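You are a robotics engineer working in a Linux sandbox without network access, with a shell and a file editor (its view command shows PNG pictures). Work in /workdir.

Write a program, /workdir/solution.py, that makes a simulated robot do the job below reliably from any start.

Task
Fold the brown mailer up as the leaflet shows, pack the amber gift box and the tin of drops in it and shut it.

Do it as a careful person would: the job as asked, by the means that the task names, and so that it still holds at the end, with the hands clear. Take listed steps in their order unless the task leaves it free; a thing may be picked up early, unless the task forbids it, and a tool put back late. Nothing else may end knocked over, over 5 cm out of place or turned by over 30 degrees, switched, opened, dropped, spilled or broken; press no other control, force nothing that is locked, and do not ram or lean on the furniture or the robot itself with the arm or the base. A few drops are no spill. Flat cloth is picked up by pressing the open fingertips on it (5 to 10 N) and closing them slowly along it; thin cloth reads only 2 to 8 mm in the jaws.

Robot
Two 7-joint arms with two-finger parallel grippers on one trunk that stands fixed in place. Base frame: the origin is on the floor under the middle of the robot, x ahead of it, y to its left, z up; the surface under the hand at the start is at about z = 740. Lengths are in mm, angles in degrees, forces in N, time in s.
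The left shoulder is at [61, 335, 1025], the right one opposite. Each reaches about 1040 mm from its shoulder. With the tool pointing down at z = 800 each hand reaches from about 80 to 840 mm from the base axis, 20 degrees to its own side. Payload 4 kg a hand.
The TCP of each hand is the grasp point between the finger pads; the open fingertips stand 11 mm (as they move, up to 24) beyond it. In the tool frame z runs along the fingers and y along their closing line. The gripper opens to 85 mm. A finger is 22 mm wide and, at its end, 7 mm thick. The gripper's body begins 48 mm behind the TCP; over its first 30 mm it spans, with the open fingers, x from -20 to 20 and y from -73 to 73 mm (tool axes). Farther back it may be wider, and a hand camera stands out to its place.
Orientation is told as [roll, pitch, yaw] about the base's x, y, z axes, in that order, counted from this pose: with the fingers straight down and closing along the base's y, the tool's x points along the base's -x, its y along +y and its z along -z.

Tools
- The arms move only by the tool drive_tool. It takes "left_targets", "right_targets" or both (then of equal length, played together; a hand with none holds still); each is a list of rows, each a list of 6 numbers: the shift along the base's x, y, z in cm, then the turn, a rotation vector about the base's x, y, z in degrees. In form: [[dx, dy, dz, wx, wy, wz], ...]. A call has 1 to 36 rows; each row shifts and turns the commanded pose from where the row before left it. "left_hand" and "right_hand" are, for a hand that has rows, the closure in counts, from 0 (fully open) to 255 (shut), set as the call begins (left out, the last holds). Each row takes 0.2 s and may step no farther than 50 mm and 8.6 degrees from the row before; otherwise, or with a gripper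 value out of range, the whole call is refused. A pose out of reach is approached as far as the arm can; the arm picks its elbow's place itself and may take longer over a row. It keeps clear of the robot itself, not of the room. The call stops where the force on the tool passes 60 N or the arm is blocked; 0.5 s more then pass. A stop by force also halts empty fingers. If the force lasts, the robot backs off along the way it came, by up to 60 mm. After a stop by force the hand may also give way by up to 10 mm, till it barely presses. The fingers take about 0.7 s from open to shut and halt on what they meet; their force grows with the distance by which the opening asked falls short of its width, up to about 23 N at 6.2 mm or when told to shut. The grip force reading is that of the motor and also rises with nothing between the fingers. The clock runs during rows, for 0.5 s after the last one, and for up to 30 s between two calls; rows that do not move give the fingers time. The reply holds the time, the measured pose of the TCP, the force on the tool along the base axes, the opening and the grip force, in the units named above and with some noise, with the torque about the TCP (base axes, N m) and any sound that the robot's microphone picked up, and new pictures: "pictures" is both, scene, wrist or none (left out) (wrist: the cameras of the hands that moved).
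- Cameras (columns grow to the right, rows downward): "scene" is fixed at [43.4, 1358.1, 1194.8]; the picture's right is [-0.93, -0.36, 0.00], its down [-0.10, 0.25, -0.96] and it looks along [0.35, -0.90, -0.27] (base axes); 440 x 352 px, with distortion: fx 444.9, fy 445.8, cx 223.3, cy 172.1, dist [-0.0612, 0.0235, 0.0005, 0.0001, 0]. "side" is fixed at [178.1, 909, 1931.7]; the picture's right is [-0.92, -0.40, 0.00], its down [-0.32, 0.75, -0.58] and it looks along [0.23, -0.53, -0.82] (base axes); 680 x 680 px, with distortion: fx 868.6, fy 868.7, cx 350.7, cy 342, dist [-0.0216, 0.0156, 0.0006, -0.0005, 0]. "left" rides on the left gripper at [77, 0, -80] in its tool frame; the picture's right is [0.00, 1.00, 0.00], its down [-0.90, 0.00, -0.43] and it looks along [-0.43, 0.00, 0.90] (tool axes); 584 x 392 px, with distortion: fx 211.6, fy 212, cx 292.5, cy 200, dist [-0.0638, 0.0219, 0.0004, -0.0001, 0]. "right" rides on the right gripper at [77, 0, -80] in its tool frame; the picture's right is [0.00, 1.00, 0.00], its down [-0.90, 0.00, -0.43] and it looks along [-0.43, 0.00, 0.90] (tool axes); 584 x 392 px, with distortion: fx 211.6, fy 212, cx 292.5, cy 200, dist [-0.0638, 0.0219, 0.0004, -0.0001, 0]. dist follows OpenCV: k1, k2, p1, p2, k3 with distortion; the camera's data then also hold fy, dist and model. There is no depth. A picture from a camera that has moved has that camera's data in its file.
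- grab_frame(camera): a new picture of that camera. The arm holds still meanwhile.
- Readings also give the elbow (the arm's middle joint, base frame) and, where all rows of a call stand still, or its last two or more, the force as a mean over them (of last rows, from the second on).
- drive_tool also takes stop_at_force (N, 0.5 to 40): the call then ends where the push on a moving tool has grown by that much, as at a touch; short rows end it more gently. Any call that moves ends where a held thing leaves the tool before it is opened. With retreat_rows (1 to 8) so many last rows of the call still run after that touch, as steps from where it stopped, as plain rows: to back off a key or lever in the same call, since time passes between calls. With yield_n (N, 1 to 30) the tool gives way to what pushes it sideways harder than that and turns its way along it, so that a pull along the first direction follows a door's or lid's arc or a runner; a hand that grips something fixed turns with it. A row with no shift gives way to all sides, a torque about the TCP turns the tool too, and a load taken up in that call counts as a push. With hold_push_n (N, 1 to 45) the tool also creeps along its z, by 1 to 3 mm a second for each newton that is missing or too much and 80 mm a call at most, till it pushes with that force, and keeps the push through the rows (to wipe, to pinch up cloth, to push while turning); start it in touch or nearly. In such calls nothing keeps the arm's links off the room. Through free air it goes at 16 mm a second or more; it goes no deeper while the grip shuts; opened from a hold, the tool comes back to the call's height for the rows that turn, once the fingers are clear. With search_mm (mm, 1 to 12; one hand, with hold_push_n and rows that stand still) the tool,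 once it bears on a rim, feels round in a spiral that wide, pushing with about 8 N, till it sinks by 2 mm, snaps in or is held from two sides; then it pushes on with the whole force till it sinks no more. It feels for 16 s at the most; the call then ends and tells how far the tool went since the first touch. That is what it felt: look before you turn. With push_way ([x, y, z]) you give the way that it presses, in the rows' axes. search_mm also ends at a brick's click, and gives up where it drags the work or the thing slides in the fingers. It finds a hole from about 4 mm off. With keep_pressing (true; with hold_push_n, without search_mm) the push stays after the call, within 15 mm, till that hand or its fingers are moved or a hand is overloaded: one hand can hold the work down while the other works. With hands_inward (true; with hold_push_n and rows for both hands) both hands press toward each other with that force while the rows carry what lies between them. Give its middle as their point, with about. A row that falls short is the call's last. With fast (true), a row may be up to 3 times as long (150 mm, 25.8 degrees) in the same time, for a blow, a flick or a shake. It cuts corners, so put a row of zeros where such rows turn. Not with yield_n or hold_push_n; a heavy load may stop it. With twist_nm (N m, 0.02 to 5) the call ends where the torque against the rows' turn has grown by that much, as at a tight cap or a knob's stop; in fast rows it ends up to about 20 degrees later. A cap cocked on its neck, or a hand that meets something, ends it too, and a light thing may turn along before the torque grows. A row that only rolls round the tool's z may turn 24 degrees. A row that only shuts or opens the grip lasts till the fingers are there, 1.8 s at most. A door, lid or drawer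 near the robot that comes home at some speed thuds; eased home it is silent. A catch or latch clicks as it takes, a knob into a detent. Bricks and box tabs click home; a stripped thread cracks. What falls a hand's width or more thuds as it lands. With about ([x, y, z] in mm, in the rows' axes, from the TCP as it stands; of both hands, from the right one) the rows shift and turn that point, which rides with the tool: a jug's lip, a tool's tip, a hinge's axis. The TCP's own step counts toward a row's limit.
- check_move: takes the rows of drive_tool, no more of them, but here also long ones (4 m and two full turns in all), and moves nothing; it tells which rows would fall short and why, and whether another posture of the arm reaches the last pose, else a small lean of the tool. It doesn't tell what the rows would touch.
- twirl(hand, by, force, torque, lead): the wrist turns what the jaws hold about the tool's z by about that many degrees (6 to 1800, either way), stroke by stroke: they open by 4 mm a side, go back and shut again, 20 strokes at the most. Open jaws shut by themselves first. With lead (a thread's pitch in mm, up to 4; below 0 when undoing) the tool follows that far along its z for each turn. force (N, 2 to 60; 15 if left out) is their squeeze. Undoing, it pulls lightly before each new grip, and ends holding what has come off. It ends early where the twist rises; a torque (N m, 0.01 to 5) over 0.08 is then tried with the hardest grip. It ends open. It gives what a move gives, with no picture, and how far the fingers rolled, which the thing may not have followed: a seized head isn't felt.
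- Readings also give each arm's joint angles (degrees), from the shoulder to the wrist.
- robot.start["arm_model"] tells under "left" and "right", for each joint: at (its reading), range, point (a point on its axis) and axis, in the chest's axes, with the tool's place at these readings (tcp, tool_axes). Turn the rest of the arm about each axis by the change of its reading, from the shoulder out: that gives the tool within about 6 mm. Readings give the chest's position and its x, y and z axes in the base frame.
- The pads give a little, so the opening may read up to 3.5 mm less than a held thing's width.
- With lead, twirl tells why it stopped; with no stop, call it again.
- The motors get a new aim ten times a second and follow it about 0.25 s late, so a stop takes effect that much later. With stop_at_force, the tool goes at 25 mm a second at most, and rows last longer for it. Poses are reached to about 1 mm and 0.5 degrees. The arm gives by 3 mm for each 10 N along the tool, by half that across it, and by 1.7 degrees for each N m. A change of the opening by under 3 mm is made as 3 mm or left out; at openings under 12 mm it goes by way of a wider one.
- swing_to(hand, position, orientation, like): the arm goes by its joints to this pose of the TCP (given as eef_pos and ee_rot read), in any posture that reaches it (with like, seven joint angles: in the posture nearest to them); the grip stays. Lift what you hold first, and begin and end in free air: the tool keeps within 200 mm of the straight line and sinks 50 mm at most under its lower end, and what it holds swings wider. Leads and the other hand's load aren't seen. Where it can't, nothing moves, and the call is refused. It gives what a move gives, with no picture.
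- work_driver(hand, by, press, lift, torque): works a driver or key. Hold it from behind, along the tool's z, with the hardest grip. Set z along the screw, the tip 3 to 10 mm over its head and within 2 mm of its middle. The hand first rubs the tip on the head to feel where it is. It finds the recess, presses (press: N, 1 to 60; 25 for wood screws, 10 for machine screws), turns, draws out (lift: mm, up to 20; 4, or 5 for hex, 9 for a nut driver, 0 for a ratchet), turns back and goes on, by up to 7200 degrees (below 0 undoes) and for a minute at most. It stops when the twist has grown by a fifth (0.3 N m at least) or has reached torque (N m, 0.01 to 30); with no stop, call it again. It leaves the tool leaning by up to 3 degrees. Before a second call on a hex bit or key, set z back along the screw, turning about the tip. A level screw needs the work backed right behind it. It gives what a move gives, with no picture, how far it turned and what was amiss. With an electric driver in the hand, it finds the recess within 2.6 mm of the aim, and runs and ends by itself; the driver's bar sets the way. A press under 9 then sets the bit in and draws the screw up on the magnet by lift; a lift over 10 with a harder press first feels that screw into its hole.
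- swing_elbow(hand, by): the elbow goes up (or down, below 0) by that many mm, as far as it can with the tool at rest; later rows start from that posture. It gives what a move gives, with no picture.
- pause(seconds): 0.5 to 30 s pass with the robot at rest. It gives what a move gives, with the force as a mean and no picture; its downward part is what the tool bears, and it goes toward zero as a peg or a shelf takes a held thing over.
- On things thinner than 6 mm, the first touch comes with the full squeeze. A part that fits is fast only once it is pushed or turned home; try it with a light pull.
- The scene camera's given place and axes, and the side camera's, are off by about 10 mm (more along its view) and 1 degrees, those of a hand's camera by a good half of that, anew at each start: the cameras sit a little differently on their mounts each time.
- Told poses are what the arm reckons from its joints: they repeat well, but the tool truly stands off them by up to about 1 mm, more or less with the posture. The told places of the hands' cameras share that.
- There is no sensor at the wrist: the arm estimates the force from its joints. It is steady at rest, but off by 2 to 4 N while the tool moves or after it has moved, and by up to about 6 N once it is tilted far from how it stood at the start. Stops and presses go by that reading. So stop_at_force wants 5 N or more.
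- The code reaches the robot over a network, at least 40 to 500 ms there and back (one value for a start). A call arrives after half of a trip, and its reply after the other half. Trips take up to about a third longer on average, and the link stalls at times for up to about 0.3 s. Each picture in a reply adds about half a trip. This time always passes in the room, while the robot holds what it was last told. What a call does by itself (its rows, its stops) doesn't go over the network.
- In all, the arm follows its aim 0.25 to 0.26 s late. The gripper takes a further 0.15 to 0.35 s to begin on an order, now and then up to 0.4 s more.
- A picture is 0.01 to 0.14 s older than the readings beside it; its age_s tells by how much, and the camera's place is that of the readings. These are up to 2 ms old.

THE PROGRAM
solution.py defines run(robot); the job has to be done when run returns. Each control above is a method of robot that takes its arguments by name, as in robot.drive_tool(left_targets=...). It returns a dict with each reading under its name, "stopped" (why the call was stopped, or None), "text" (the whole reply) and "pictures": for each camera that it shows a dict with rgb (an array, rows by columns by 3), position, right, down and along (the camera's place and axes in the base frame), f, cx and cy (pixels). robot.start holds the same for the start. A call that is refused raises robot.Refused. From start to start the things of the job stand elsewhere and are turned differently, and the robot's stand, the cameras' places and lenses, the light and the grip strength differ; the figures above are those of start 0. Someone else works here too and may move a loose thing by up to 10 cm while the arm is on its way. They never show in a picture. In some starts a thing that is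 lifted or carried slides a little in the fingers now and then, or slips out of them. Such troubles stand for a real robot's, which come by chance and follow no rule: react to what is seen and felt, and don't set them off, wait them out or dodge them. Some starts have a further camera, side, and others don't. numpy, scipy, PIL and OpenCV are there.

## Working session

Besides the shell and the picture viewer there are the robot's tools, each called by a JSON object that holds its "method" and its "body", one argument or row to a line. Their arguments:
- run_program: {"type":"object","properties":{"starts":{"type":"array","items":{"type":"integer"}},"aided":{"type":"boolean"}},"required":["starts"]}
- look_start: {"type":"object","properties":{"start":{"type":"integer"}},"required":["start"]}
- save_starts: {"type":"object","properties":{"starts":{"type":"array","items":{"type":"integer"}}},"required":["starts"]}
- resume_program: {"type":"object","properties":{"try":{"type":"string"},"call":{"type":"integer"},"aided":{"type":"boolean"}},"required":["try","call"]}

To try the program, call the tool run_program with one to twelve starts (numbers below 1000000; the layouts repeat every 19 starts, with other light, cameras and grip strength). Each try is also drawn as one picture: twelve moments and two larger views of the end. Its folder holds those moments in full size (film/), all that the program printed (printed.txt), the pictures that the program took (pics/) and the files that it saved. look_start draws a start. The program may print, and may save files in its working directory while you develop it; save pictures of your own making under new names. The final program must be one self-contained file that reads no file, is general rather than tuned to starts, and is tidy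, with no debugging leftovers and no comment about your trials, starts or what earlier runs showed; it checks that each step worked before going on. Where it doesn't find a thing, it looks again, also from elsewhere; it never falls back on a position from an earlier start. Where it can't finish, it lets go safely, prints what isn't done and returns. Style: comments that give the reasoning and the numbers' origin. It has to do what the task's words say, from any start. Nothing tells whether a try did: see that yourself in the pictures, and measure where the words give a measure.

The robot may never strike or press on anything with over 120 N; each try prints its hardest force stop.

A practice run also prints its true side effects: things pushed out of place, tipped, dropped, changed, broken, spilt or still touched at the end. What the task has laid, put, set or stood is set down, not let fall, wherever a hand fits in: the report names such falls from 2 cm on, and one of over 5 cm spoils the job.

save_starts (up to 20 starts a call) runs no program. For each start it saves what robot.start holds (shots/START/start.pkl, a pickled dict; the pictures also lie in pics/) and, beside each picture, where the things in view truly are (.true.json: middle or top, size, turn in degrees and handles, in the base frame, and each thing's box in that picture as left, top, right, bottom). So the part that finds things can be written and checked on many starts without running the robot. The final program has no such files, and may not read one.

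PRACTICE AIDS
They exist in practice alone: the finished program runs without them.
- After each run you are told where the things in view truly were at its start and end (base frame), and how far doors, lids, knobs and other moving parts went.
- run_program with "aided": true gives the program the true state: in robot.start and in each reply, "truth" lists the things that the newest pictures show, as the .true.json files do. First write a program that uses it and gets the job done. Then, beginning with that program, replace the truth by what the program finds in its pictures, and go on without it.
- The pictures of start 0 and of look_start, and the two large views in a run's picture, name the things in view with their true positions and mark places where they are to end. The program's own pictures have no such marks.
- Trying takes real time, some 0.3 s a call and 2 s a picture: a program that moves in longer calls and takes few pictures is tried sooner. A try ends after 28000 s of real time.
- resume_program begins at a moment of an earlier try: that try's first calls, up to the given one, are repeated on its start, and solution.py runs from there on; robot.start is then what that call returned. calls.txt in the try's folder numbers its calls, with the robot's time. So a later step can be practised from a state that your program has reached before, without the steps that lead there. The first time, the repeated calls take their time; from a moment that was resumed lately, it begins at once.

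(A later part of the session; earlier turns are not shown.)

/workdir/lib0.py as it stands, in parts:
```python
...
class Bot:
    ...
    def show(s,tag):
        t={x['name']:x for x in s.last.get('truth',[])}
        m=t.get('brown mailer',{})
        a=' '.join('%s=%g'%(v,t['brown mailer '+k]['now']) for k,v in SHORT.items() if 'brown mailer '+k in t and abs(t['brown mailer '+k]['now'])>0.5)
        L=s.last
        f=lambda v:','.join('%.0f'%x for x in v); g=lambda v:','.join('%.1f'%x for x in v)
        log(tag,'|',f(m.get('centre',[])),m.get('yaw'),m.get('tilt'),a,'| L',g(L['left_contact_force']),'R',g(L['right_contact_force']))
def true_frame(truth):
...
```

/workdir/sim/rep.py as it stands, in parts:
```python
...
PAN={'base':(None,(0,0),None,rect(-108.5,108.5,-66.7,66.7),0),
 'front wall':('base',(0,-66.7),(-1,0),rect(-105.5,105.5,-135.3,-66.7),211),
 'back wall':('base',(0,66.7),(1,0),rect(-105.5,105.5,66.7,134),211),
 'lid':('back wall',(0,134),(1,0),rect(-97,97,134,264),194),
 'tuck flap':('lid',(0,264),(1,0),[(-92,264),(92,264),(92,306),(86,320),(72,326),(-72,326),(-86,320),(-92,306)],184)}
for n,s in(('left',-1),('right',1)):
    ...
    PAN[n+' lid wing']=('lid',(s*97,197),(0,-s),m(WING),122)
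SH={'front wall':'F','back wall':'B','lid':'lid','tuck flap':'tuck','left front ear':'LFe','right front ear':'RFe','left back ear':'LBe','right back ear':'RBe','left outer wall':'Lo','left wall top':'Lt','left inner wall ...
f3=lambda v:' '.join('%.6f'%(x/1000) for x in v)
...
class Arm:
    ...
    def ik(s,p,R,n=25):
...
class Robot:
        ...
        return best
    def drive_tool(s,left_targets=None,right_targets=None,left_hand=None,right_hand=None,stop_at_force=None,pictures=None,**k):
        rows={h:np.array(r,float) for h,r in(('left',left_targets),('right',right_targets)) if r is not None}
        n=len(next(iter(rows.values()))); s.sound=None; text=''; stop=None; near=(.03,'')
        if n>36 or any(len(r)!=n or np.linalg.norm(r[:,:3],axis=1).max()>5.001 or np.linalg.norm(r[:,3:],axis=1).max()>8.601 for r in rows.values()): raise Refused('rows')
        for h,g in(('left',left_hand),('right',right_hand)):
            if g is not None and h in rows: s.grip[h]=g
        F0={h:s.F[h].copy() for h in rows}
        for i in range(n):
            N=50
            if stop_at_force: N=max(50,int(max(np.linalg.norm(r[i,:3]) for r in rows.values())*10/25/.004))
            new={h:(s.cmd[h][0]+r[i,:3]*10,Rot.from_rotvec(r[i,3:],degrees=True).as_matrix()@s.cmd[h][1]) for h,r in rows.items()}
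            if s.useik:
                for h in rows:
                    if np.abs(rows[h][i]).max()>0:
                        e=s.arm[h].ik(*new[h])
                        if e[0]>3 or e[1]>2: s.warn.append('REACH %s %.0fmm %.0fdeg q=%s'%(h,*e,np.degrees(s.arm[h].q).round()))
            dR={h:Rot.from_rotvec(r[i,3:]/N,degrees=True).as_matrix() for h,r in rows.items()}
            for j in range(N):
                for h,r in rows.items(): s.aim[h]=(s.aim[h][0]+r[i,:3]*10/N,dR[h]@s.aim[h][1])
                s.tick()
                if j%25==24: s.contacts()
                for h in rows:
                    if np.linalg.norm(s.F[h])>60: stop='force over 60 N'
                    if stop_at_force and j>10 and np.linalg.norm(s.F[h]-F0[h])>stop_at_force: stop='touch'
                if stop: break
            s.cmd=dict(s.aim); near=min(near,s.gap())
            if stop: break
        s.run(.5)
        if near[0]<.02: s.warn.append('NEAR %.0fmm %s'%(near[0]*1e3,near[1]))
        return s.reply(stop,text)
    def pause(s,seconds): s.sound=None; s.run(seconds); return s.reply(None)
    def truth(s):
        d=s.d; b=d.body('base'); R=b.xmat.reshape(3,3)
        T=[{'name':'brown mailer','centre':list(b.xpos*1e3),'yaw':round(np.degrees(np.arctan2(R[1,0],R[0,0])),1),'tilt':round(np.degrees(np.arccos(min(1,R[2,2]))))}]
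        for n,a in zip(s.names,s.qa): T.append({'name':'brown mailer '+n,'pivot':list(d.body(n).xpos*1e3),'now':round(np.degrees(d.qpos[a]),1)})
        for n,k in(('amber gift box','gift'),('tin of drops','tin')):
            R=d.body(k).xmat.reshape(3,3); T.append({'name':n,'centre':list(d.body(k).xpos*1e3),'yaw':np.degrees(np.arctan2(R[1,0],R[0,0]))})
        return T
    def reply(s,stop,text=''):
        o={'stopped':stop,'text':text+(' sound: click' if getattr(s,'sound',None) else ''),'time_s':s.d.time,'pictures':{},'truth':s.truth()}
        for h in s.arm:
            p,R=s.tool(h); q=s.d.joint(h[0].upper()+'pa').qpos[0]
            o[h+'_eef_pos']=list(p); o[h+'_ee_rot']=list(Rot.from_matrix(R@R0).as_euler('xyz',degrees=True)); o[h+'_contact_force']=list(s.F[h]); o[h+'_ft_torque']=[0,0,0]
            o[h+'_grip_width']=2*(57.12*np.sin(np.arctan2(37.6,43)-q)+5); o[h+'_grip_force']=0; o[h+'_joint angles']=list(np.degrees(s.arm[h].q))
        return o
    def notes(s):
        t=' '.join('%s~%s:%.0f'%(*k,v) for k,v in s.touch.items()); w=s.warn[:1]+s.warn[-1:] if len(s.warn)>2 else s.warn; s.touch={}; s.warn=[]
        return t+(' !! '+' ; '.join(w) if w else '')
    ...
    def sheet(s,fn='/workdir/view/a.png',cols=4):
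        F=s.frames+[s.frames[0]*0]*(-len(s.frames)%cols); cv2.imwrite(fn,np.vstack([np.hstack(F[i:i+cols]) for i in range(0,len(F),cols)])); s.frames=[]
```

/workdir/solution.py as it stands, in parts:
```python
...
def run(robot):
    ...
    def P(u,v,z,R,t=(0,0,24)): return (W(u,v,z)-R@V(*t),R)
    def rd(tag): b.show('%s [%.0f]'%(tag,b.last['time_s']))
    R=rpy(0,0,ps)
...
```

View /workdir/view/maps.png

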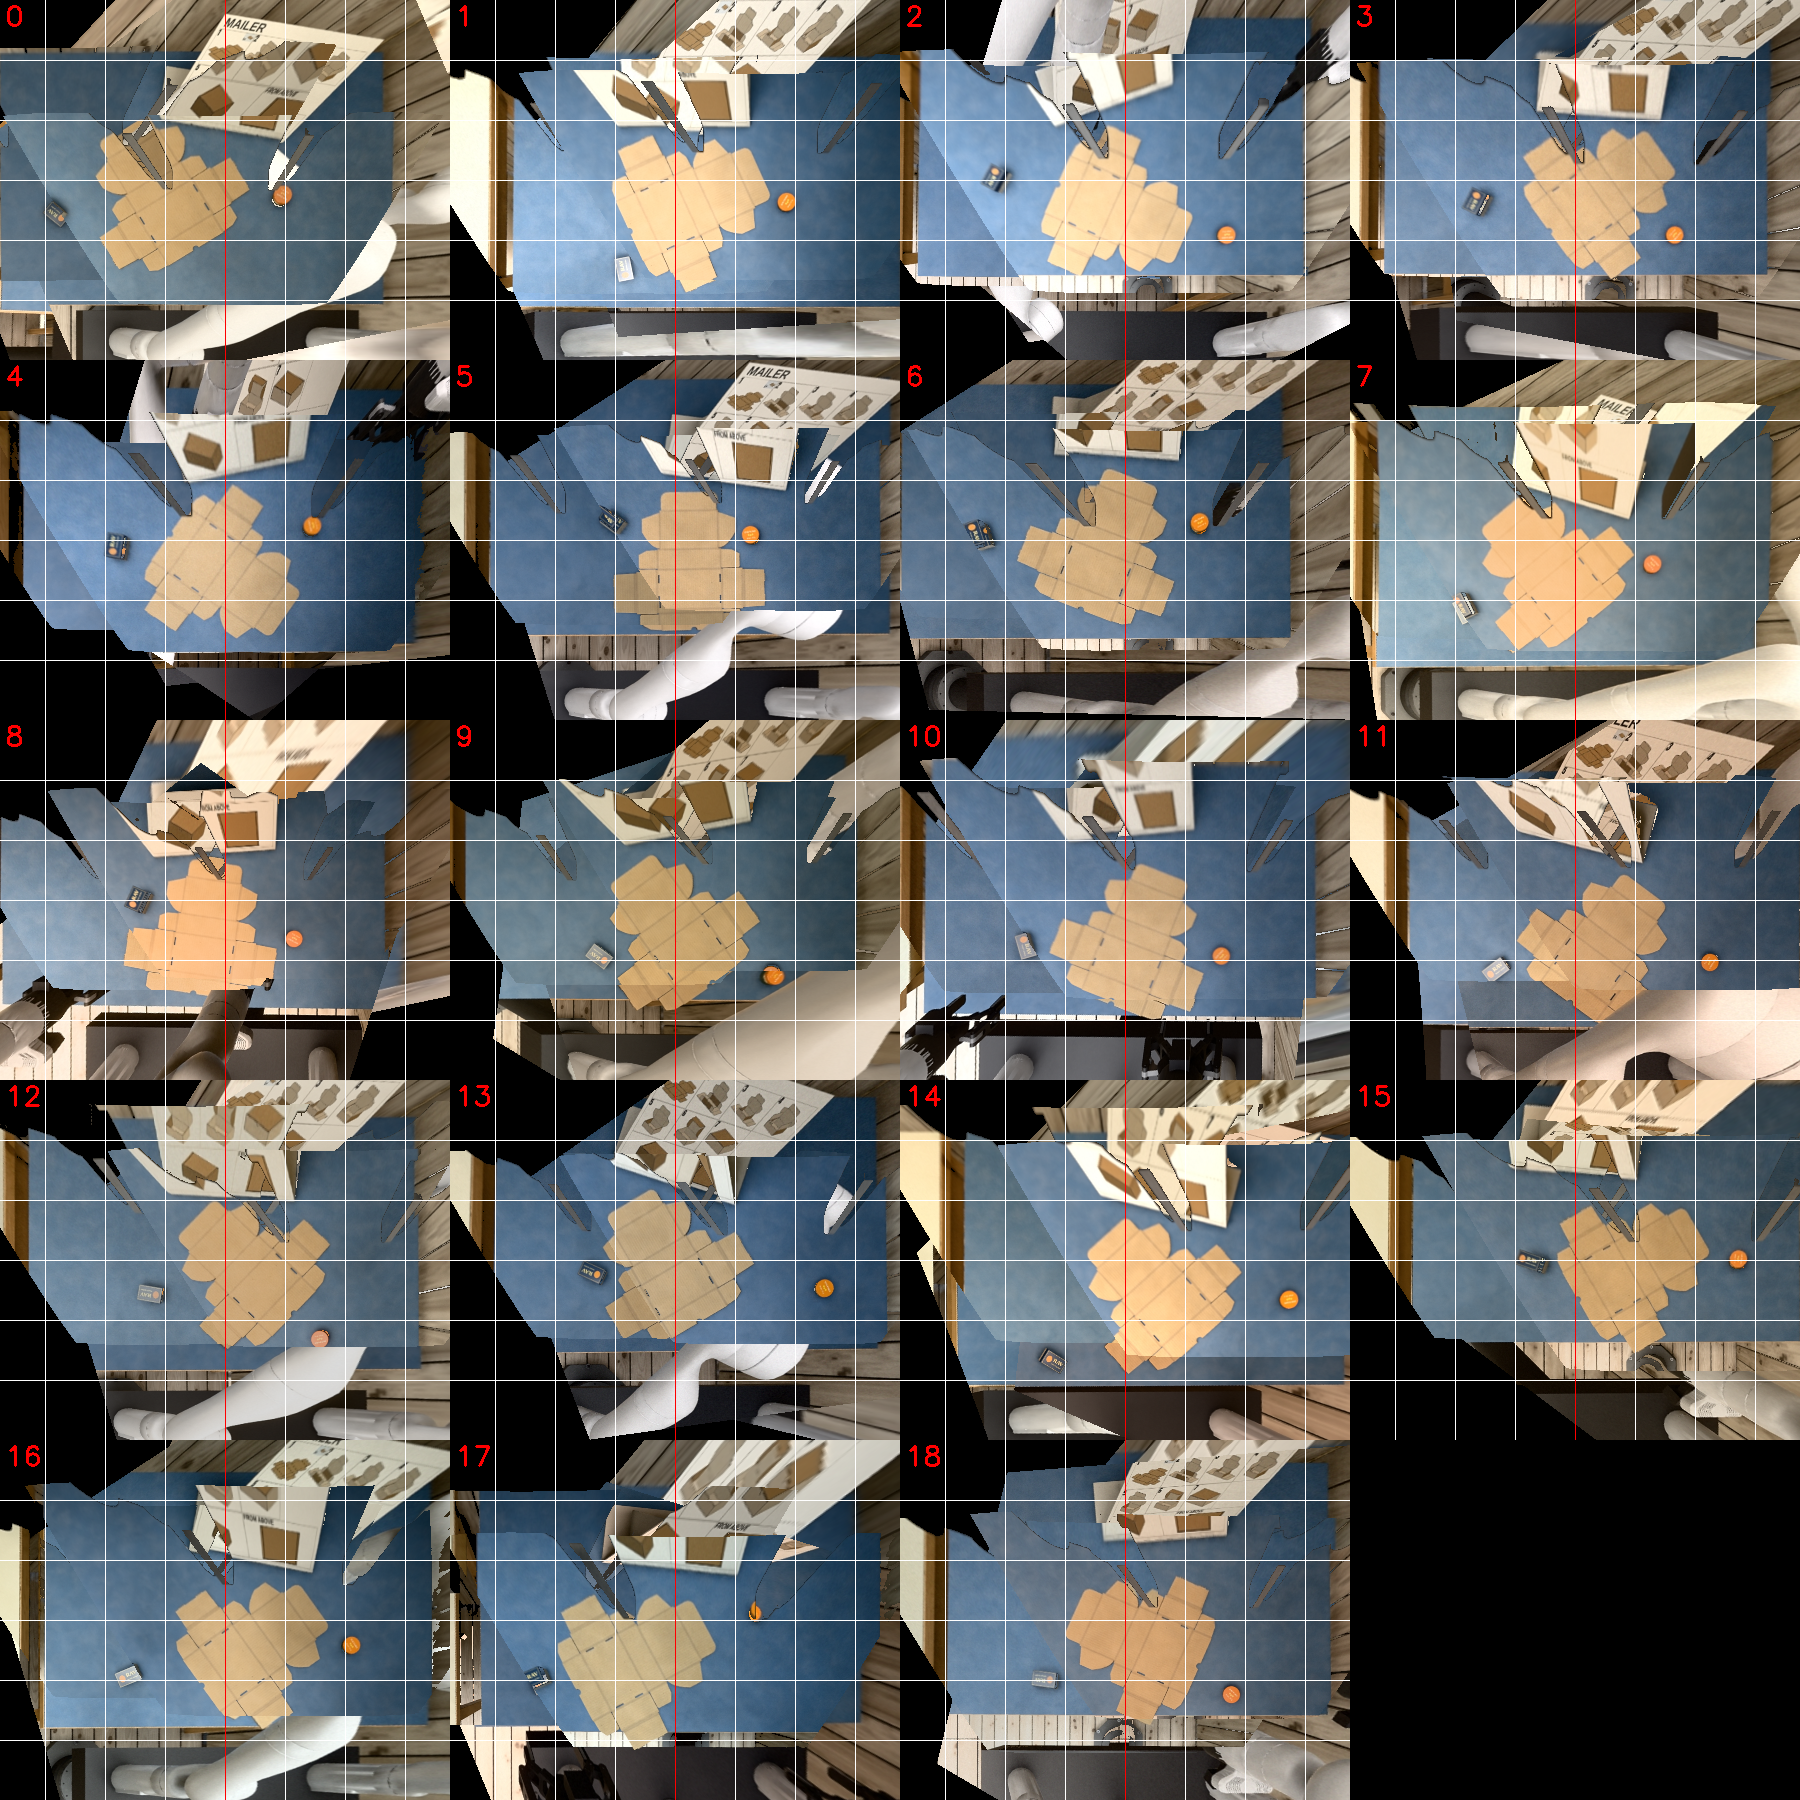

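```bash
cd /workdir; cat > lib1.py <<'E'
import numpy as np, cv2, time
from scipy.spatial.transform import Rotation as Rot
R0=np.diag([-1.,1.,-1.])
def V(*a): return np.array(a,float)
def rotv(w): return Rot.from_rotvec(w,degrees=True).as_matrix()
def sin(a): return np.sin(np.radians(a))
def cos(a): return np.cos(np.radians(a))
NAME={-1:'left',1:'right'}
SHORT={'front wall':'F','back wall':'B','lid':'lid','tuck flap':'tuck','left front ear':'LFe','right front ear':'RFe','left back ear':'LBe','right back ear':'RBe','left outer wall':'Lo','left wall top':'Lt','left inner wall':'Li','right outer wall':'Ro','right wall top':'Rt','right inner wall':'Ri','left lid wing':'Lw','right lid wing':'Rw'}
def log(*a):
    with open('log.txt','a') as f: print(*a,file=f)
def axes(q):
    """pose = [x,y,z, lean rotation vector x,y, yaw]"""
    return rotv([q[3],q[4],0])@rotv([0,0,q[5]])@R0
TIP=V(0,0,24)
class Bot:
    def __init__(s,robot):
        s.r=robot; s.last=robot.start; s.cmd={}; s.A={}; s.c=V(430,0,740); s.ps=0
        for h in NAME: s.sync(h,-h*150)
        s.see()
    def pose(s,h,near=None):
        near=s.cmd[h][5] if near is None else near
        R=Rot.from_euler('xyz',s.last[NAME[h]+'_ee_rot'],degrees=True).as_matrix(); n=R[:,2]; w=np.cross([0,0,1],n)
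        w=w/max(1e-9,np.linalg.norm(w))*np.degrees(np.arccos(min(1,n[2]))); Z=rotv(-w)@R; y=np.degrees(np.arctan2(Z[1,0],Z[0,0]))
        return V(*s.last[NAME[h]+'_eef_pos'],w[0],w[1],near+(y-near+180)%360-180)
    def sync(s,h,near=None): s.cmd[h]=s.pose(h,near)
    def see(s):
        t={x['name']:x for x in s.last.get('truth',[])}; s.t=t; s.seen=[]
        for k,v in SHORT.items():
            if 'brown mailer '+k in t: s.A[v]=t['brown mailer '+k]['now']; s.seen.append(v)
    def locate(s):
        t=s.t
        if 'brown mailer' not in t: log('   mailer unseen'); return
        m=t['brown mailer']; A=[(0,0)]; B=[m['centre'][:2]]
        for n,q in(('front wall',(0,-66.7)),('back wall',(0,66.7)),('left outer wall',(-108.5,0)),('right outer wall',(108.5,0))):
            if 'brown mailer '+n in t: A.append(q); B.append(t['brown mailer '+n]['pivot'][:2])
        A=np.array(A,float); B=np.array(B,float); yaw=m['yaw']; c=B.mean(0)-rotv([0,0,yaw])[:2,:2]@A.mean(0)
        s.c=V(c[0],c[1],740); s.ps=(yaw+90+180)%360-180
    def dirn(s,h,d): return rotv([0,0,s.ps-90])@V(h*d[0],d[1],d[2])
    def P(s,h,a,v,z,out=0,back=0,spin=0,tip=TIP,n=None):
        """hand h with its tip at (a outward, v, z); n: face normal the closed finger touches from"""
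        l=s.dirn(h,(out,back,0)); q=V(0,0,0,-l[1],l[0],s.ps-h*spin); R=axes(q)
        if n is not None:
            k=-R.T@s.dirn(h,n); tip=V(11*np.clip(k[0]*6,-1,1),6*np.clip(k[1]*6,-1,1),24)
        q[:3]=s.c+s.dirn(h,(a,v,z))-R@V(*tip); return q
    def rows(s,h,way,step,turn):
        p=s.cmd[h]; pts=[p]
        for q in way:
            n=max(1,int(np.ceil(max(np.linalg.norm(q[:3]-p[:3])/step,(np.linalg.norm(q[3:5]-p[3:5])+abs(q[5]-p[5]))/turn)-1e-6)))
            pts+=[p+(q-p)*(i+1)/n for i in range(n)]; p=q
        s.cmd[h]=p
        return [[float(x) for x in(*(b[:3]-a[:3])/10,*Rot.from_matrix(axes(b)@axes(a).T).as_rotvec(degrees=True))] for a,b in zip(pts,pts[1:])]
    def go(s,ways,grip={},step=45,turn=8.4,**k):
        if k.get('fast'): step,turn=100,24
        rows={h:s.rows(h,w,step,turn) for h,w in ways.items()}; n=max(map(len,rows.values()))
        for i in range(0,n,36):
            a={NAME[h]+'_targets':(r+[[0.]*6]*n)[i:min(n,i+36)] for h,r in rows.items()}
            a.update({NAME[h]+'_hand':int(g) for h,g in grip.items()})
            s.last=s.r.drive_tool(**a,**k); s.see()
            far=[l for l in s.last['text'].split('\n') if 'reach' in l or 'short' in l]
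            if far or s.last['stopped']:
                log('   FAR' if far else '   STOP',(far[0] if far else s.last['stopped'])[:170])
                for h in rows: s.sync(h)
                return False
        return True
    def show(s,tag):
        m=s.t.get('brown mailer',{}); L=s.last; f=lambda v:','.join('%.0f'%x for x in v)
        a=' '.join('%s=%.0f'%(k,s.A[k]) for k in s.seen if abs(s.A[k]-getattr(s,'shown',{}).get(k,0))>1.2)
        s.shown=getattr(s,'shown',{}); s.shown.update({k:s.A[k] for k in s.seen if abs(s.A[k]-s.shown.get(k,0))>1.2})
        snd=' '.join(l for l in L['text'].split('\n') if 'sound' in l or 'click' in l)[:60]
        log('%s [%.0f]'%(tag,L['time_s']),f(m.get('centre',[])),m.get('yaw'),'t%s'%m.get('tilt'),a,'| L',f(L['left_contact_force']),'R',f(L['right_contact_force']),snd,s.r.notes() if hasattr(s.r,'notes') else '')
    def snap(s,tag,**k):
        if hasattr(s.r,'snap'): s.r.snap(tag,**k)
def span(a,b,d=8): return np.linspace(a,b,int(np.ceil(abs(a-b)/d))+1)[1:]
E
cd sim; python3 - <<'E'
s=open('rep.py').read()
s=s.replace("np.linalg.norm(r[:,:3],axis=1).max()>5.001 or np.linalg.norm(r[:,3:],axis=1).max()>8.601","np.linalg.norm(r[:,:3],axis=1).max()>5.001*(3 if k.get('fast') else 1) or np.linalg.norm(r[:,3:],axis=1).max()>8.601*(3 if k.get('fast') else 1)")
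s=s.replace("    def pause(s,seconds)",'''    def place(s,h,p,R,grip=None):
        """teleport a hand (for setting up a trial)"""
        a=s.arm[h]; p0,Q0=s.cmd[h]
        s.cmd[h]=s.aim[h]=(np.array(p,float),R); q=s.d.joint(h).qpos; q[:3]=np.array(p)/1e3; q[3:]=Rot.from_matrix(R).as_quat(scalar_first=True)
        g=1 if h=='left' else -1; a.q=np.radians([0,28,-34,85,17,71,0]) if h=='left' else a.at*np.array([1,1,1,1,1,1,0])
        for i in range(6): e=a.ik(np.array(p,float),R,40)
        if e[0]>3 or e[1]>2: s.warn.append('PLACE %s %s'%(h,e))
        if grip is not None: s.grip[h]=grip
        mujoco.mj_forward(s.m,s.d)
    def pause(s,seconds)''')
open('rep.py','w').write(s)
E
cat > h.py <<'E'
import sys,os; sys.path.insert(0,'/workdir'); sys.path.insert(0,'/workdir/sim')
import rep, lib1
from lib1 import *
lib1.log=log=print
def setup(L=None,R=None,**k):
    r=rep.Robot(**k); b=Bot(r); b.locate()
    for h,f in((-1,L),(1,R)):
        q=b.P(h,*(f or (250,0,200,0,0,180))); r.place(NAME[h],q[:3],axes(q)); b.cmd[h]=q
    b.last=r.pause(.5); b.see(); b.show('start'); return r,b
E
cat > roll.py <<'E'
from h import *
def pinch_front(b,g,a=45,deep=30,F=90):
    """hand g takes the front wall from above and stands it upright"""
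    def G(th,r,dz=0): return b.P(g,a,-66.7-r*cos(th),1.5+r*sin(th)+dz,0,th-90,270)
    f=b.A['F']
    b.go({g:[G(f,68,70),G(f,68,10)]},{g:130}); b.go({g:[G(f,68-deep)]},step=20)
    b.go({g:[b.cmd[g]]*3},{g:255}); b.go({g:[G(t,68-deep) for t in span(f,F)]}); b.show('pinched'); return G
def test(limit,slope=.59,**k):
    top=min(limit,135); e=slope*(limit-11); w=slope*(top-11)
    r,b=setup(pose=(470,0,-90),limit=limit,slope=slope,angles={'F':(w,top),'B':(w,top),'lid':(6,22),**{n:(e,limit) for n in('LFe','LBe','RFe','RBe')}},R=(200,-60,200,0,0,270),L=(300,0,150,0,0,270),**k)
    h,g=-1,1
    G=pinch_front(b,g); held=b.cmd[g].copy()
    def tilt(t):
        o=b.c+b.dirn(g,(108.5,0,0)); ax=np.cross(b.dirn(h,(1,0,0)),[0,0,1])*t; q=held.copy(); q[:3]=o+rotv(ax)@(q[:3]-o); q[3:5]+=ax[:2]; return q
    b.go({g:[tilt(4),tilt(8)]}); b.show('tilt'); b.snap('tilt')
    U=lambda a,z,out,n=None:b.P(h,a,0,z,out,0,270,n=n)
    b.go({h:[U(290,50,55),U(270,9,55),U(222,9,55)]},{h:255}); b.show('under'); b.snap('under')
    b.go({g:[tilt(4),held-V(0,0,4,0,0,0)]}); b.show('down'); b.snap('down')
    def O(t,r,out): return U(108.5+r*cos(t)+1.5*sin(t),1.5+r*sin(t)-1.5*cos(t),out,(sin(t),0,-cos(t)))
    for t,rr,o in((25,110,55),(40,80,55),(55,58,50),(70,58,40),(90,58,25)):
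        b.go({h:[O(t,rr,o)]},step=15); b.show('O%d'%t)
    b.snap('outer')
    def I(t,d,out): return U(108.5+1.5*cos(t)-d*sin(t),69.5+d*cos(t)+1.5*sin(t),out,(cos(t),0,sin(t)))
    for t in (0,20,45,70,90,110,130):
        b.go({h:[I(t,58,max(0,25-t/3))]},step=15); b.show('I%d'%t)
        if t in(45,90,130): b.snap('I%d'%t)
    return r,b
if __name__=='__main__':
    r,b=test(135); r.sheet()
E
python3 roll.py
```

```text
start [1] 470,0,741 -90.0 t0 F=73 B=71 lid=6 LFe=73 RFe=73 LBe=73 RBe=73 | L -0,0,0 R 0,-0,0  
pinched [6] 470,-0,742 -90.0 t0 F=90 | L -0,-0,0 R -0,-0,0  F~R:padp:25 F~R:padm:24
tilt [7] 470,-3,754 -90.0 t5 Ro=4 | L 0,-0,0 R -0,0,0  F~R:padp:25 F~R:padm:24
under [9] 470,-16,747 -90.3 t3 Lo=2 Ro=-0 | L 1,10,9 R -1,-6,0  F~R:padp:28 F~R:padm:27 L:cam~table:61 L:padp~Li:2 L:padm~Li:7
down [10] 470,-3,741 -90.0 t0 Lo=0 | L 0,4,9 R -1,-3,8  L:cam~table:9 F~R:padp:31 F~R:padm:28 L:padp~Li:3 L:padm~Li:4
O25 [11] 470,-3,741 -90.0 t0  | L -0,-0,0 R -1,-2,6  F~R:padp:29 F~R:padm:27
O40 [12] 469,-2,741 -90.0 t0  | L -0,-0,0 R -1,-1,5  F~R:padp:22 F~R:padm:21
O55 [13] 470,-2,741 -90.0 t0  | L -0,-0,0 R -1,-0,4  F~R:padp:34 F~R:padm:31
O70 [14] 470,-2,741 -90.0 t0  | L 0,-0,0 R -1,-0,4  F~R:padp:30 F~R:padm:28
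O90 [15] 470,-2,741 -90.0 t0  | L 0,-0,0 R -0,-0,3  F~R:padp:30 F~R:padm:28
I0 [16] 470,-2,741 -90.0 t0  | L 0,-0,0 R -1,-0,2  F~R:padp:25 F~R:padm:24
I20 [17] 470,-2,741 -90.0 t0  | L -0,-0,0 R -0,-0,2  F~R:padp:24 F~R:padm:24
I45 [18] 470,-2,741 -90.0 t0  | L -0,-0,0 R -0,-0,1  F~R:padp:27 F~R:padm:26
I70 [19] 470,-2,742 -90.0 t0  | L -0,-0,0 R -0,-0,1  F~R:padp:25 F~R:padm:24
I90 [20] 470,-2,741 -90.0 t0  | L -0,-0,0 R -0,-0,1  F~R:padp:25 F~R:padm:24 !! NEAR 17mm L:side/R:side
I110 [21] 470,-2,741 -90.0 t0  | L -0,-0,0 R -0,-0,1  F~R:padp:27 F~R:padm:27 !! NEAR 15mm L:side/R:wrist
I130 [22] 470,-2,741 -90.0 t0  | L -0,0,0 R -0,-0,0  F~R:padp:25 F~R:padm:25 !! NEAR 17mm L:side/R:side
```

View /workdir/view/a.png

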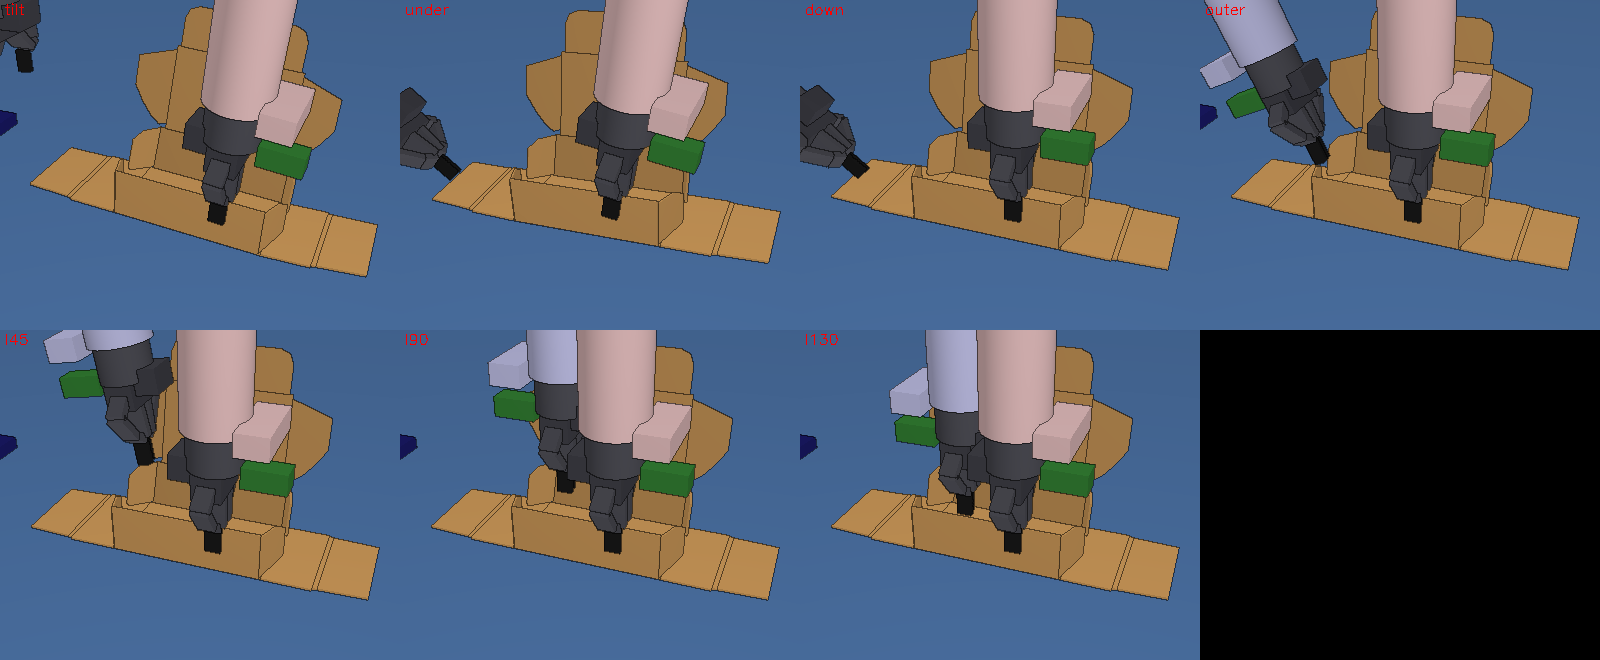

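```bash
cd /workdir/sim; cat > roll.py <<'E'
from h import *
def pinch_front(b,g,a=60,deep=32,F=90,out=15):
    """hand g takes the front wall from above and stands it upright"""
    def G(th,r,t=0):
        v,z=-133.4-r*cos(th),1.5+r*sin(th)
        return b.P(g,a,66.7+v*cos(t)+z*sin(t),-v*sin(t)+z*cos(t),out,th+t-90,270)
    f=b.A['F']
    b.go({g:[G(f,130),G(f,78)]},{g:130}); b.go({g:[G(f,68-deep)]},step=20)
    b.go({g:[b.cmd[g]]*3},{g:255}); b.go({g:[G(t,68-deep) for t in span(f,F)]}); b.show('pinched'); return lambda t:G(F,68-deep,t)
def tipz(w): return -76.6+57.12*np.sqrt(1-((w/2-5)/57.12)**2)+44.6
def roll(b,h,G):
    g=-h
    b.go({g:[G(7),G(14)]}); b.show('tilt'); b.snap('tilt')
    def E(t,v=-35,over=16):
        out=max(0,45-t*.5); r=139.5
        return b.P(h,108.5+r*cos(t)+1.5*sin(t),v,1.5+r*sin(t)-1.5*cos(t),out,0,0,tip=(0,h*7,24-over))
    u=E(7.5); away=V(*b.dirn(h,(1,0,0)),0,0,0); up=V(0,0,1,0,0,0)
    b.go({h:[u+35*away+50*up,u+35*away,u]},{h:255}); b.show('under'); b.snap('under')
    b.go({g:[G(7),G(0)-6*up]}); b.show('down'); b.snap('down')
    for t0,t in ((8,20),(20,40),(40,60),(60,80),(80,92)):
        b.go({h:[E(x) for x in span(t0,t)]}); b.show('O%d'%t)
    b.snap('outer')
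    b.go({h:[E(x) for x in span(92,60,16)]+[E(60)+30*away]}); b.show('back')
    def S(a,z,w=85.2,out=0,v=-10): return b.P(h,a,v,z,out,0,0,tip=(0,h*(w/2+3.5),tipz(w)))
    b.go({h:[S(230,100)]},{h:0}); b.go({h:[S(190,100),S(150,118),S(114,122)]},step=20); b.show('I0'); b.snap('I0')
    for t in (20,40,60,80,100,120):
        d=54; b.go({h:[S(108.5+5*cos(t)-d*sin(t),69.5+d*cos(t)+1.5*sin(t))]},step=15); b.show('I%d'%t)
        if t in(60,100): b.snap('I%d'%t,az=180,el=15)
    return S
def test(limit,slope=.59,**k):
    top=min(limit,135); e=slope*(limit-11); w=slope*(top-11)
    r,b=setup(pose=(470,0,-90),limit=limit,slope=slope,angles={'F':(w,top),'B':(w,top),'lid':(6,22),**{n:(e,limit) for n in('LFe','LBe','RFe','RBe')}},R=(200,-60,200,0,0,270),L=(300,0,150,0,0,0),**k)
    h,g=-1,1
    G=pinch_front(b,g); S=roll(b,h,G)
    for w,z in((70,38),(55,32),(40,28),(28,24),(18,22),(0,22)):
        b.go({h:[S(110-max(w,9)-3.5,z,max(w,9))]*4},{h:min(255,(85.2-w)*3)}); b.show('w%d'%w)
        if w in(55,28,0): b.snap('w%d'%w,az=180,el=15)
    return r,b
if __name__=='__main__':
    r,b=test(135); r.sheet()
E
python3 roll.py
```

```text
start [1] 470,0,741 -90.0 t0 F=73 B=71 lid=6 LFe=73 RFe=73 LBe=73 RBe=73 | L 0,0,0 R 0,-0,0  
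pinched [6] 470,0,742 -90.0 t0 F=90 | L -0,0,0 R -0,-0,0  F~R:padp:27 F~R:padm:26
tilt [7] 470,2,758 -88.1 t14 B=68 | L -0,0,0 R -0,-0,1  F~R:padp:24 F~R:padm:25
under [9] 470,2,758 -88.1 t14  | L -0,5,8 R -0,-0,1  F~R:padp:29 F~R:padm:27 L:padp~table:140
down [10] 471,1,741 -89.6 t0 B=71 Lo=5 Lt=3 Li=3 | L -0,5,8 R 1,-0,12  L:padp~table:10 F~R:padp:26 F~R:padm:25 L:padm~Li:2 LFe~Lo:8
O20 [11] 471,1,743 -89.8 t1 Lo=9 Lt=8 Li=8 | L 0,3,-2 R -0,-1,10  F~R:padp:31 F~R:padm:24 L:padm~Li:4 LFe~Lo:8
O40 [12] 471,0,746 -89.9 t2 LFe=76 Lo=12 Lt=34 Ro=2 | L 0,2,-2 R 1,-3,10  F~R:padp:30 F~R:padm:25 LFe~Lo:13 L:padm~Li:4
O60 [13] 470,0,742 -90.0 t0 LFe=73 Lo=1 Lt=31 Li=-0 Ro=0 | L -0,-0,0 R -0,0,2  F~R:padp:35 F~R:padm:30 LFe~Lo:11 L:padm~Li:3
O80 [14] 470,-1,741 -89.9 t0  | L 0,-0,0 R -0,-0,1  F~R:padp:23 F~R:padm:22
O92 [15] 470,-1,741 -89.9 t0  | L 0,-0,0 R -0,-0,1  F~R:padp:24 F~R:padm:24
back [16] 470,-1,741 -89.9 t0  | L 0,0,-0 R -0,-0,1  F~R:padp:23 F~R:padm:23
I0 [19] 470,-1,742 -89.9 t0  | L 0,-0,-0 R -0,-0,0  F~R:padp:28 F~R:padm:26
I20 [20] 470,-1,742 -89.9 t0  | L -0,-0,0 R -0,-0,0  F~R:padp:28 F~R:padm:27
I40 [21] 470,-1,742 -89.9 t0  | L -0,-0,0 R -0,-0,0  F~R:padp:22 F~R:padm:22
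I60 [21] 470,-1,742 -89.9 t0  | L -0,-0,0 R -0,-0,0  F~R:padp:23 F~R:padm:23
I80 [22] 470,-1,742 -89.9 t0  | L -0,-0,0 R -0,-0,0  F~R:padp:26 F~R:padm:26
I100 [23] 470,-1,742 -89.9 t0  | L -0,-0,0 R -0,-0,0  F~R:padp:25 F~R:padm:24
I120 [24] 470,-1,742 -89.9 t0  | L -0,0,0 R -0,-0,0  F~R:padp:23 F~R:padm:23
w70 [25] 470,-1,742 -89.9 t0 LFe=86 | L 0,0,0 R -0,-0,0  F~R:padp:26 F~R:padm:25 L:padp~LFe:0
w55 [27] 470,-1,742 -89.9 t0  | L 0,0,0 R -0,-0,0  F~R:padp:24 F~R:padm:24 L:padp~LFe:1
w40 [28] 470,-1,742 -89.9 t0  | L 0,0,0 R -0,-0,0  F~R:padp:26 F~R:padm:26 L:padp~LFe:1
w28 [29] 470,-1,742 -89.9 t0  | L 0,0,0 R -0,-0,0  F~R:padp:24 F~R:padm:24 L:padp~LFe:1
w18 [31] 470,-1,742 -89.9 t0  | L 0,0,0 R -0,-0,0  F~R:padp:23 F~R:padm:23 L:padp~LFe:0
w0 [32] 470,-0,742 -89.9 t0 LFe=90 | L 0,-1,-0 R -0,1,0  F~R:padp:24 F~R:padm:23 L:padp~LFe:29 L:padm~LFe:27
```

View /workdir/view/a.png

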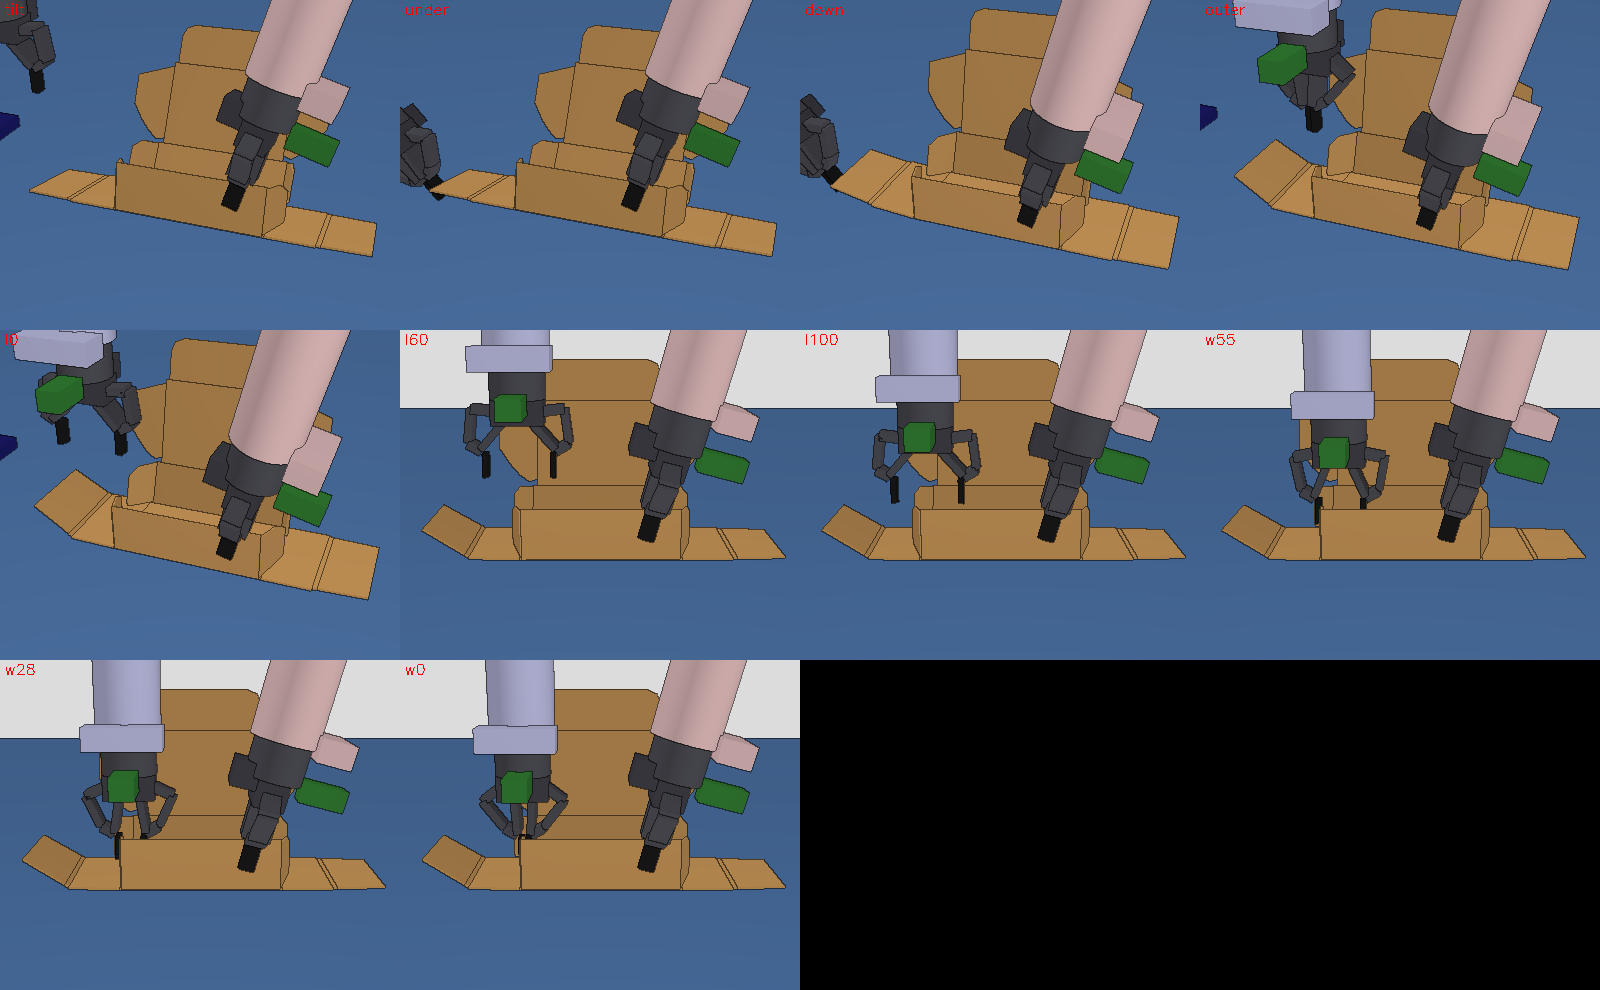

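```bash
cd /workdir/sim; python3 - <<'E'
s=open('roll.py').read()
s=s.replace("def pinch_front(b,g,a=60,deep=32,F=90,out=15)","def pinch_front(b,g,a=60,deep=32,F=68,out=15)")
s=s.replace("return lambda t:G(F,68-deep,t)","return lambda t,F=F:G(F,68-deep,t)")
s=s.replace("b.go({g:[G(7),G(14)]})","b.go({g:[G(6),G(12),G(18)]})").replace("v=-35,over=16","v=-42,over=14").replace("u=E(7.5)","u=E(9.5)").replace("[G(7),G(0)-6*up]","[G(12),G(6),G(0)-6*up]").replace("((8,20),","((10,20),")
s=s.replace("    b.snap('outer')\n","    b.go({g:[G(0,f)-4*up for f in span(68,90)]}); b.show('upright'); b.snap('outer')\n")
open('roll.py','w').write(s)
E
python3 roll.py | sed 's/F~R:pad.:[0-9]* \?//g'
```

```text
start [1] 470,0,741 -90.0 t0 F=73 B=71 lid=6 LFe=73 RFe=73 LBe=73 RBe=73 | L 0,0,0 R 0,-0,0  
pinched [5] 473,-4,741 -93.0 t0 F=68 | L -0,0,0 R -0,0,0  
tilt [7] 474,-1,762 -90.5 t18 B=68 | L 0,-0,0 R -0,-0,-0  
under [9] 474,-1,762 -90.5 t18  | L -0,-0,0 R -0,-0,-0  
down [10] 475,-3,741 -92.7 t0 B=71 Lo=6 Lt=3 Li=3 | L 0,1,-1 R 2,0,11  L:padm~Li:1
O20 [11] 474,-4,742 -93.1 t0 Lo=12 Lt=6 Li=6 | L 0,2,-2 R 1,-1,10  L:padm~Li:3
O40 [12] 474,-5,741 -93.2 t0 Lo=34 Lt=5 Li=4 | L -0,2,-0 R 1,-1,8  L:padm~Li:3
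O60 [13] 474,-5,741 -93.4 t0 LBe=75 Lo=54 | L -0,2,-0 R 2,-1,7  L:padm~Li:2
O80 [14] 474,-5,741 -93.3 t0 B=69 LFe=83 LBe=84 Lo=74 | L -0,1,0 R 2,-1,6  LBe~Lo:0 L:padm~Li:2 LFe~Lo:0
O92 [15] 473,-6,741 -93.3 t0 LFe=89 LBe=89 Lo=87 | L -0,2,0 R 2,-1,5  LFe~Lo:0 LBe~Lo:0 L:padm~Li:2
upright [16] 470,-1,742 -90.0 t0 F=90 B=70 Lt=4 Li=3 | L 0,2,0 R -0,-1,-0  LBe~Lo:0 L:padm~Li:3 LFe~Lo:1
back [17] 470,-0,742 -90.0 t0 LFe=87 LBe=73 Lo=44 Lt=-0 Li=-0 | L -0,0,-0 R -0,-0,1  LFe~Lo:2 LBe~Lo:0 L:padm~Li:1
I0 [20] 470,-0,742 -90.0 t0  | L 0,-0,-0 R -0,0,1  LFe~Lo:2
I20 [21] 470,-0,742 -90.0 t0  | L -0,-0,0 R -0,0,1  LFe~Lo:2
I40 [22] 470,-0,742 -90.0 t0  | L -0,-0,0 R -0,0,1  LFe~Lo:2
I60 [23] 470,-0,742 -90.0 t0  | L -0,-0,0 R -0,0,1  LFe~Lo:2
I80 [23] 470,-0,742 -90.0 t1  | L -0,-0,0 R -0,0,1  LFe~Lo:1
I100 [24] 470,-0,742 -90.0 t1  | L -0,-0,0 R -0,-0,0  LFe~Lo:2
I120 [25] 470,-0,742 -90.0 t1 Lo=40 | L 0,-0,0 R -0,0,0  LFe~Lo:2 L:padp~Lo:0
w70 [27] 470,-0,742 -90.0 t1 Lo=44 | L 0,0,0 R -0,-0,0  LFe~Lo:2
w55 [28] 470,-0,742 -90.0 t1  | L 0,0,0 R -0,-0,0  L:padp~LFe:1 LFe~Lo:2
w40 [29] 470,-0,742 -90.0 t1  | L 0,0,0 R -0,-0,0  L:padp~LFe:1 LFe~Lo:0
w28 [30] 470,-0,742 -89.9 t1  | L 0,0,0 R -0,-0,0  L:padp~LFe:1 LFe~Lo:1
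w18 [32] 470,-0,742 -89.9 t1  | L 0,0,0 R -0,-0,0  L:padp~LFe:1 LFe~Lo:1
w0 [33] 470,-0,742 -89.9 t1 LFe=90 | L 0,0,-0 R -0,-0,0  L:padp~LFe:36 L:padm~LFe:32
```

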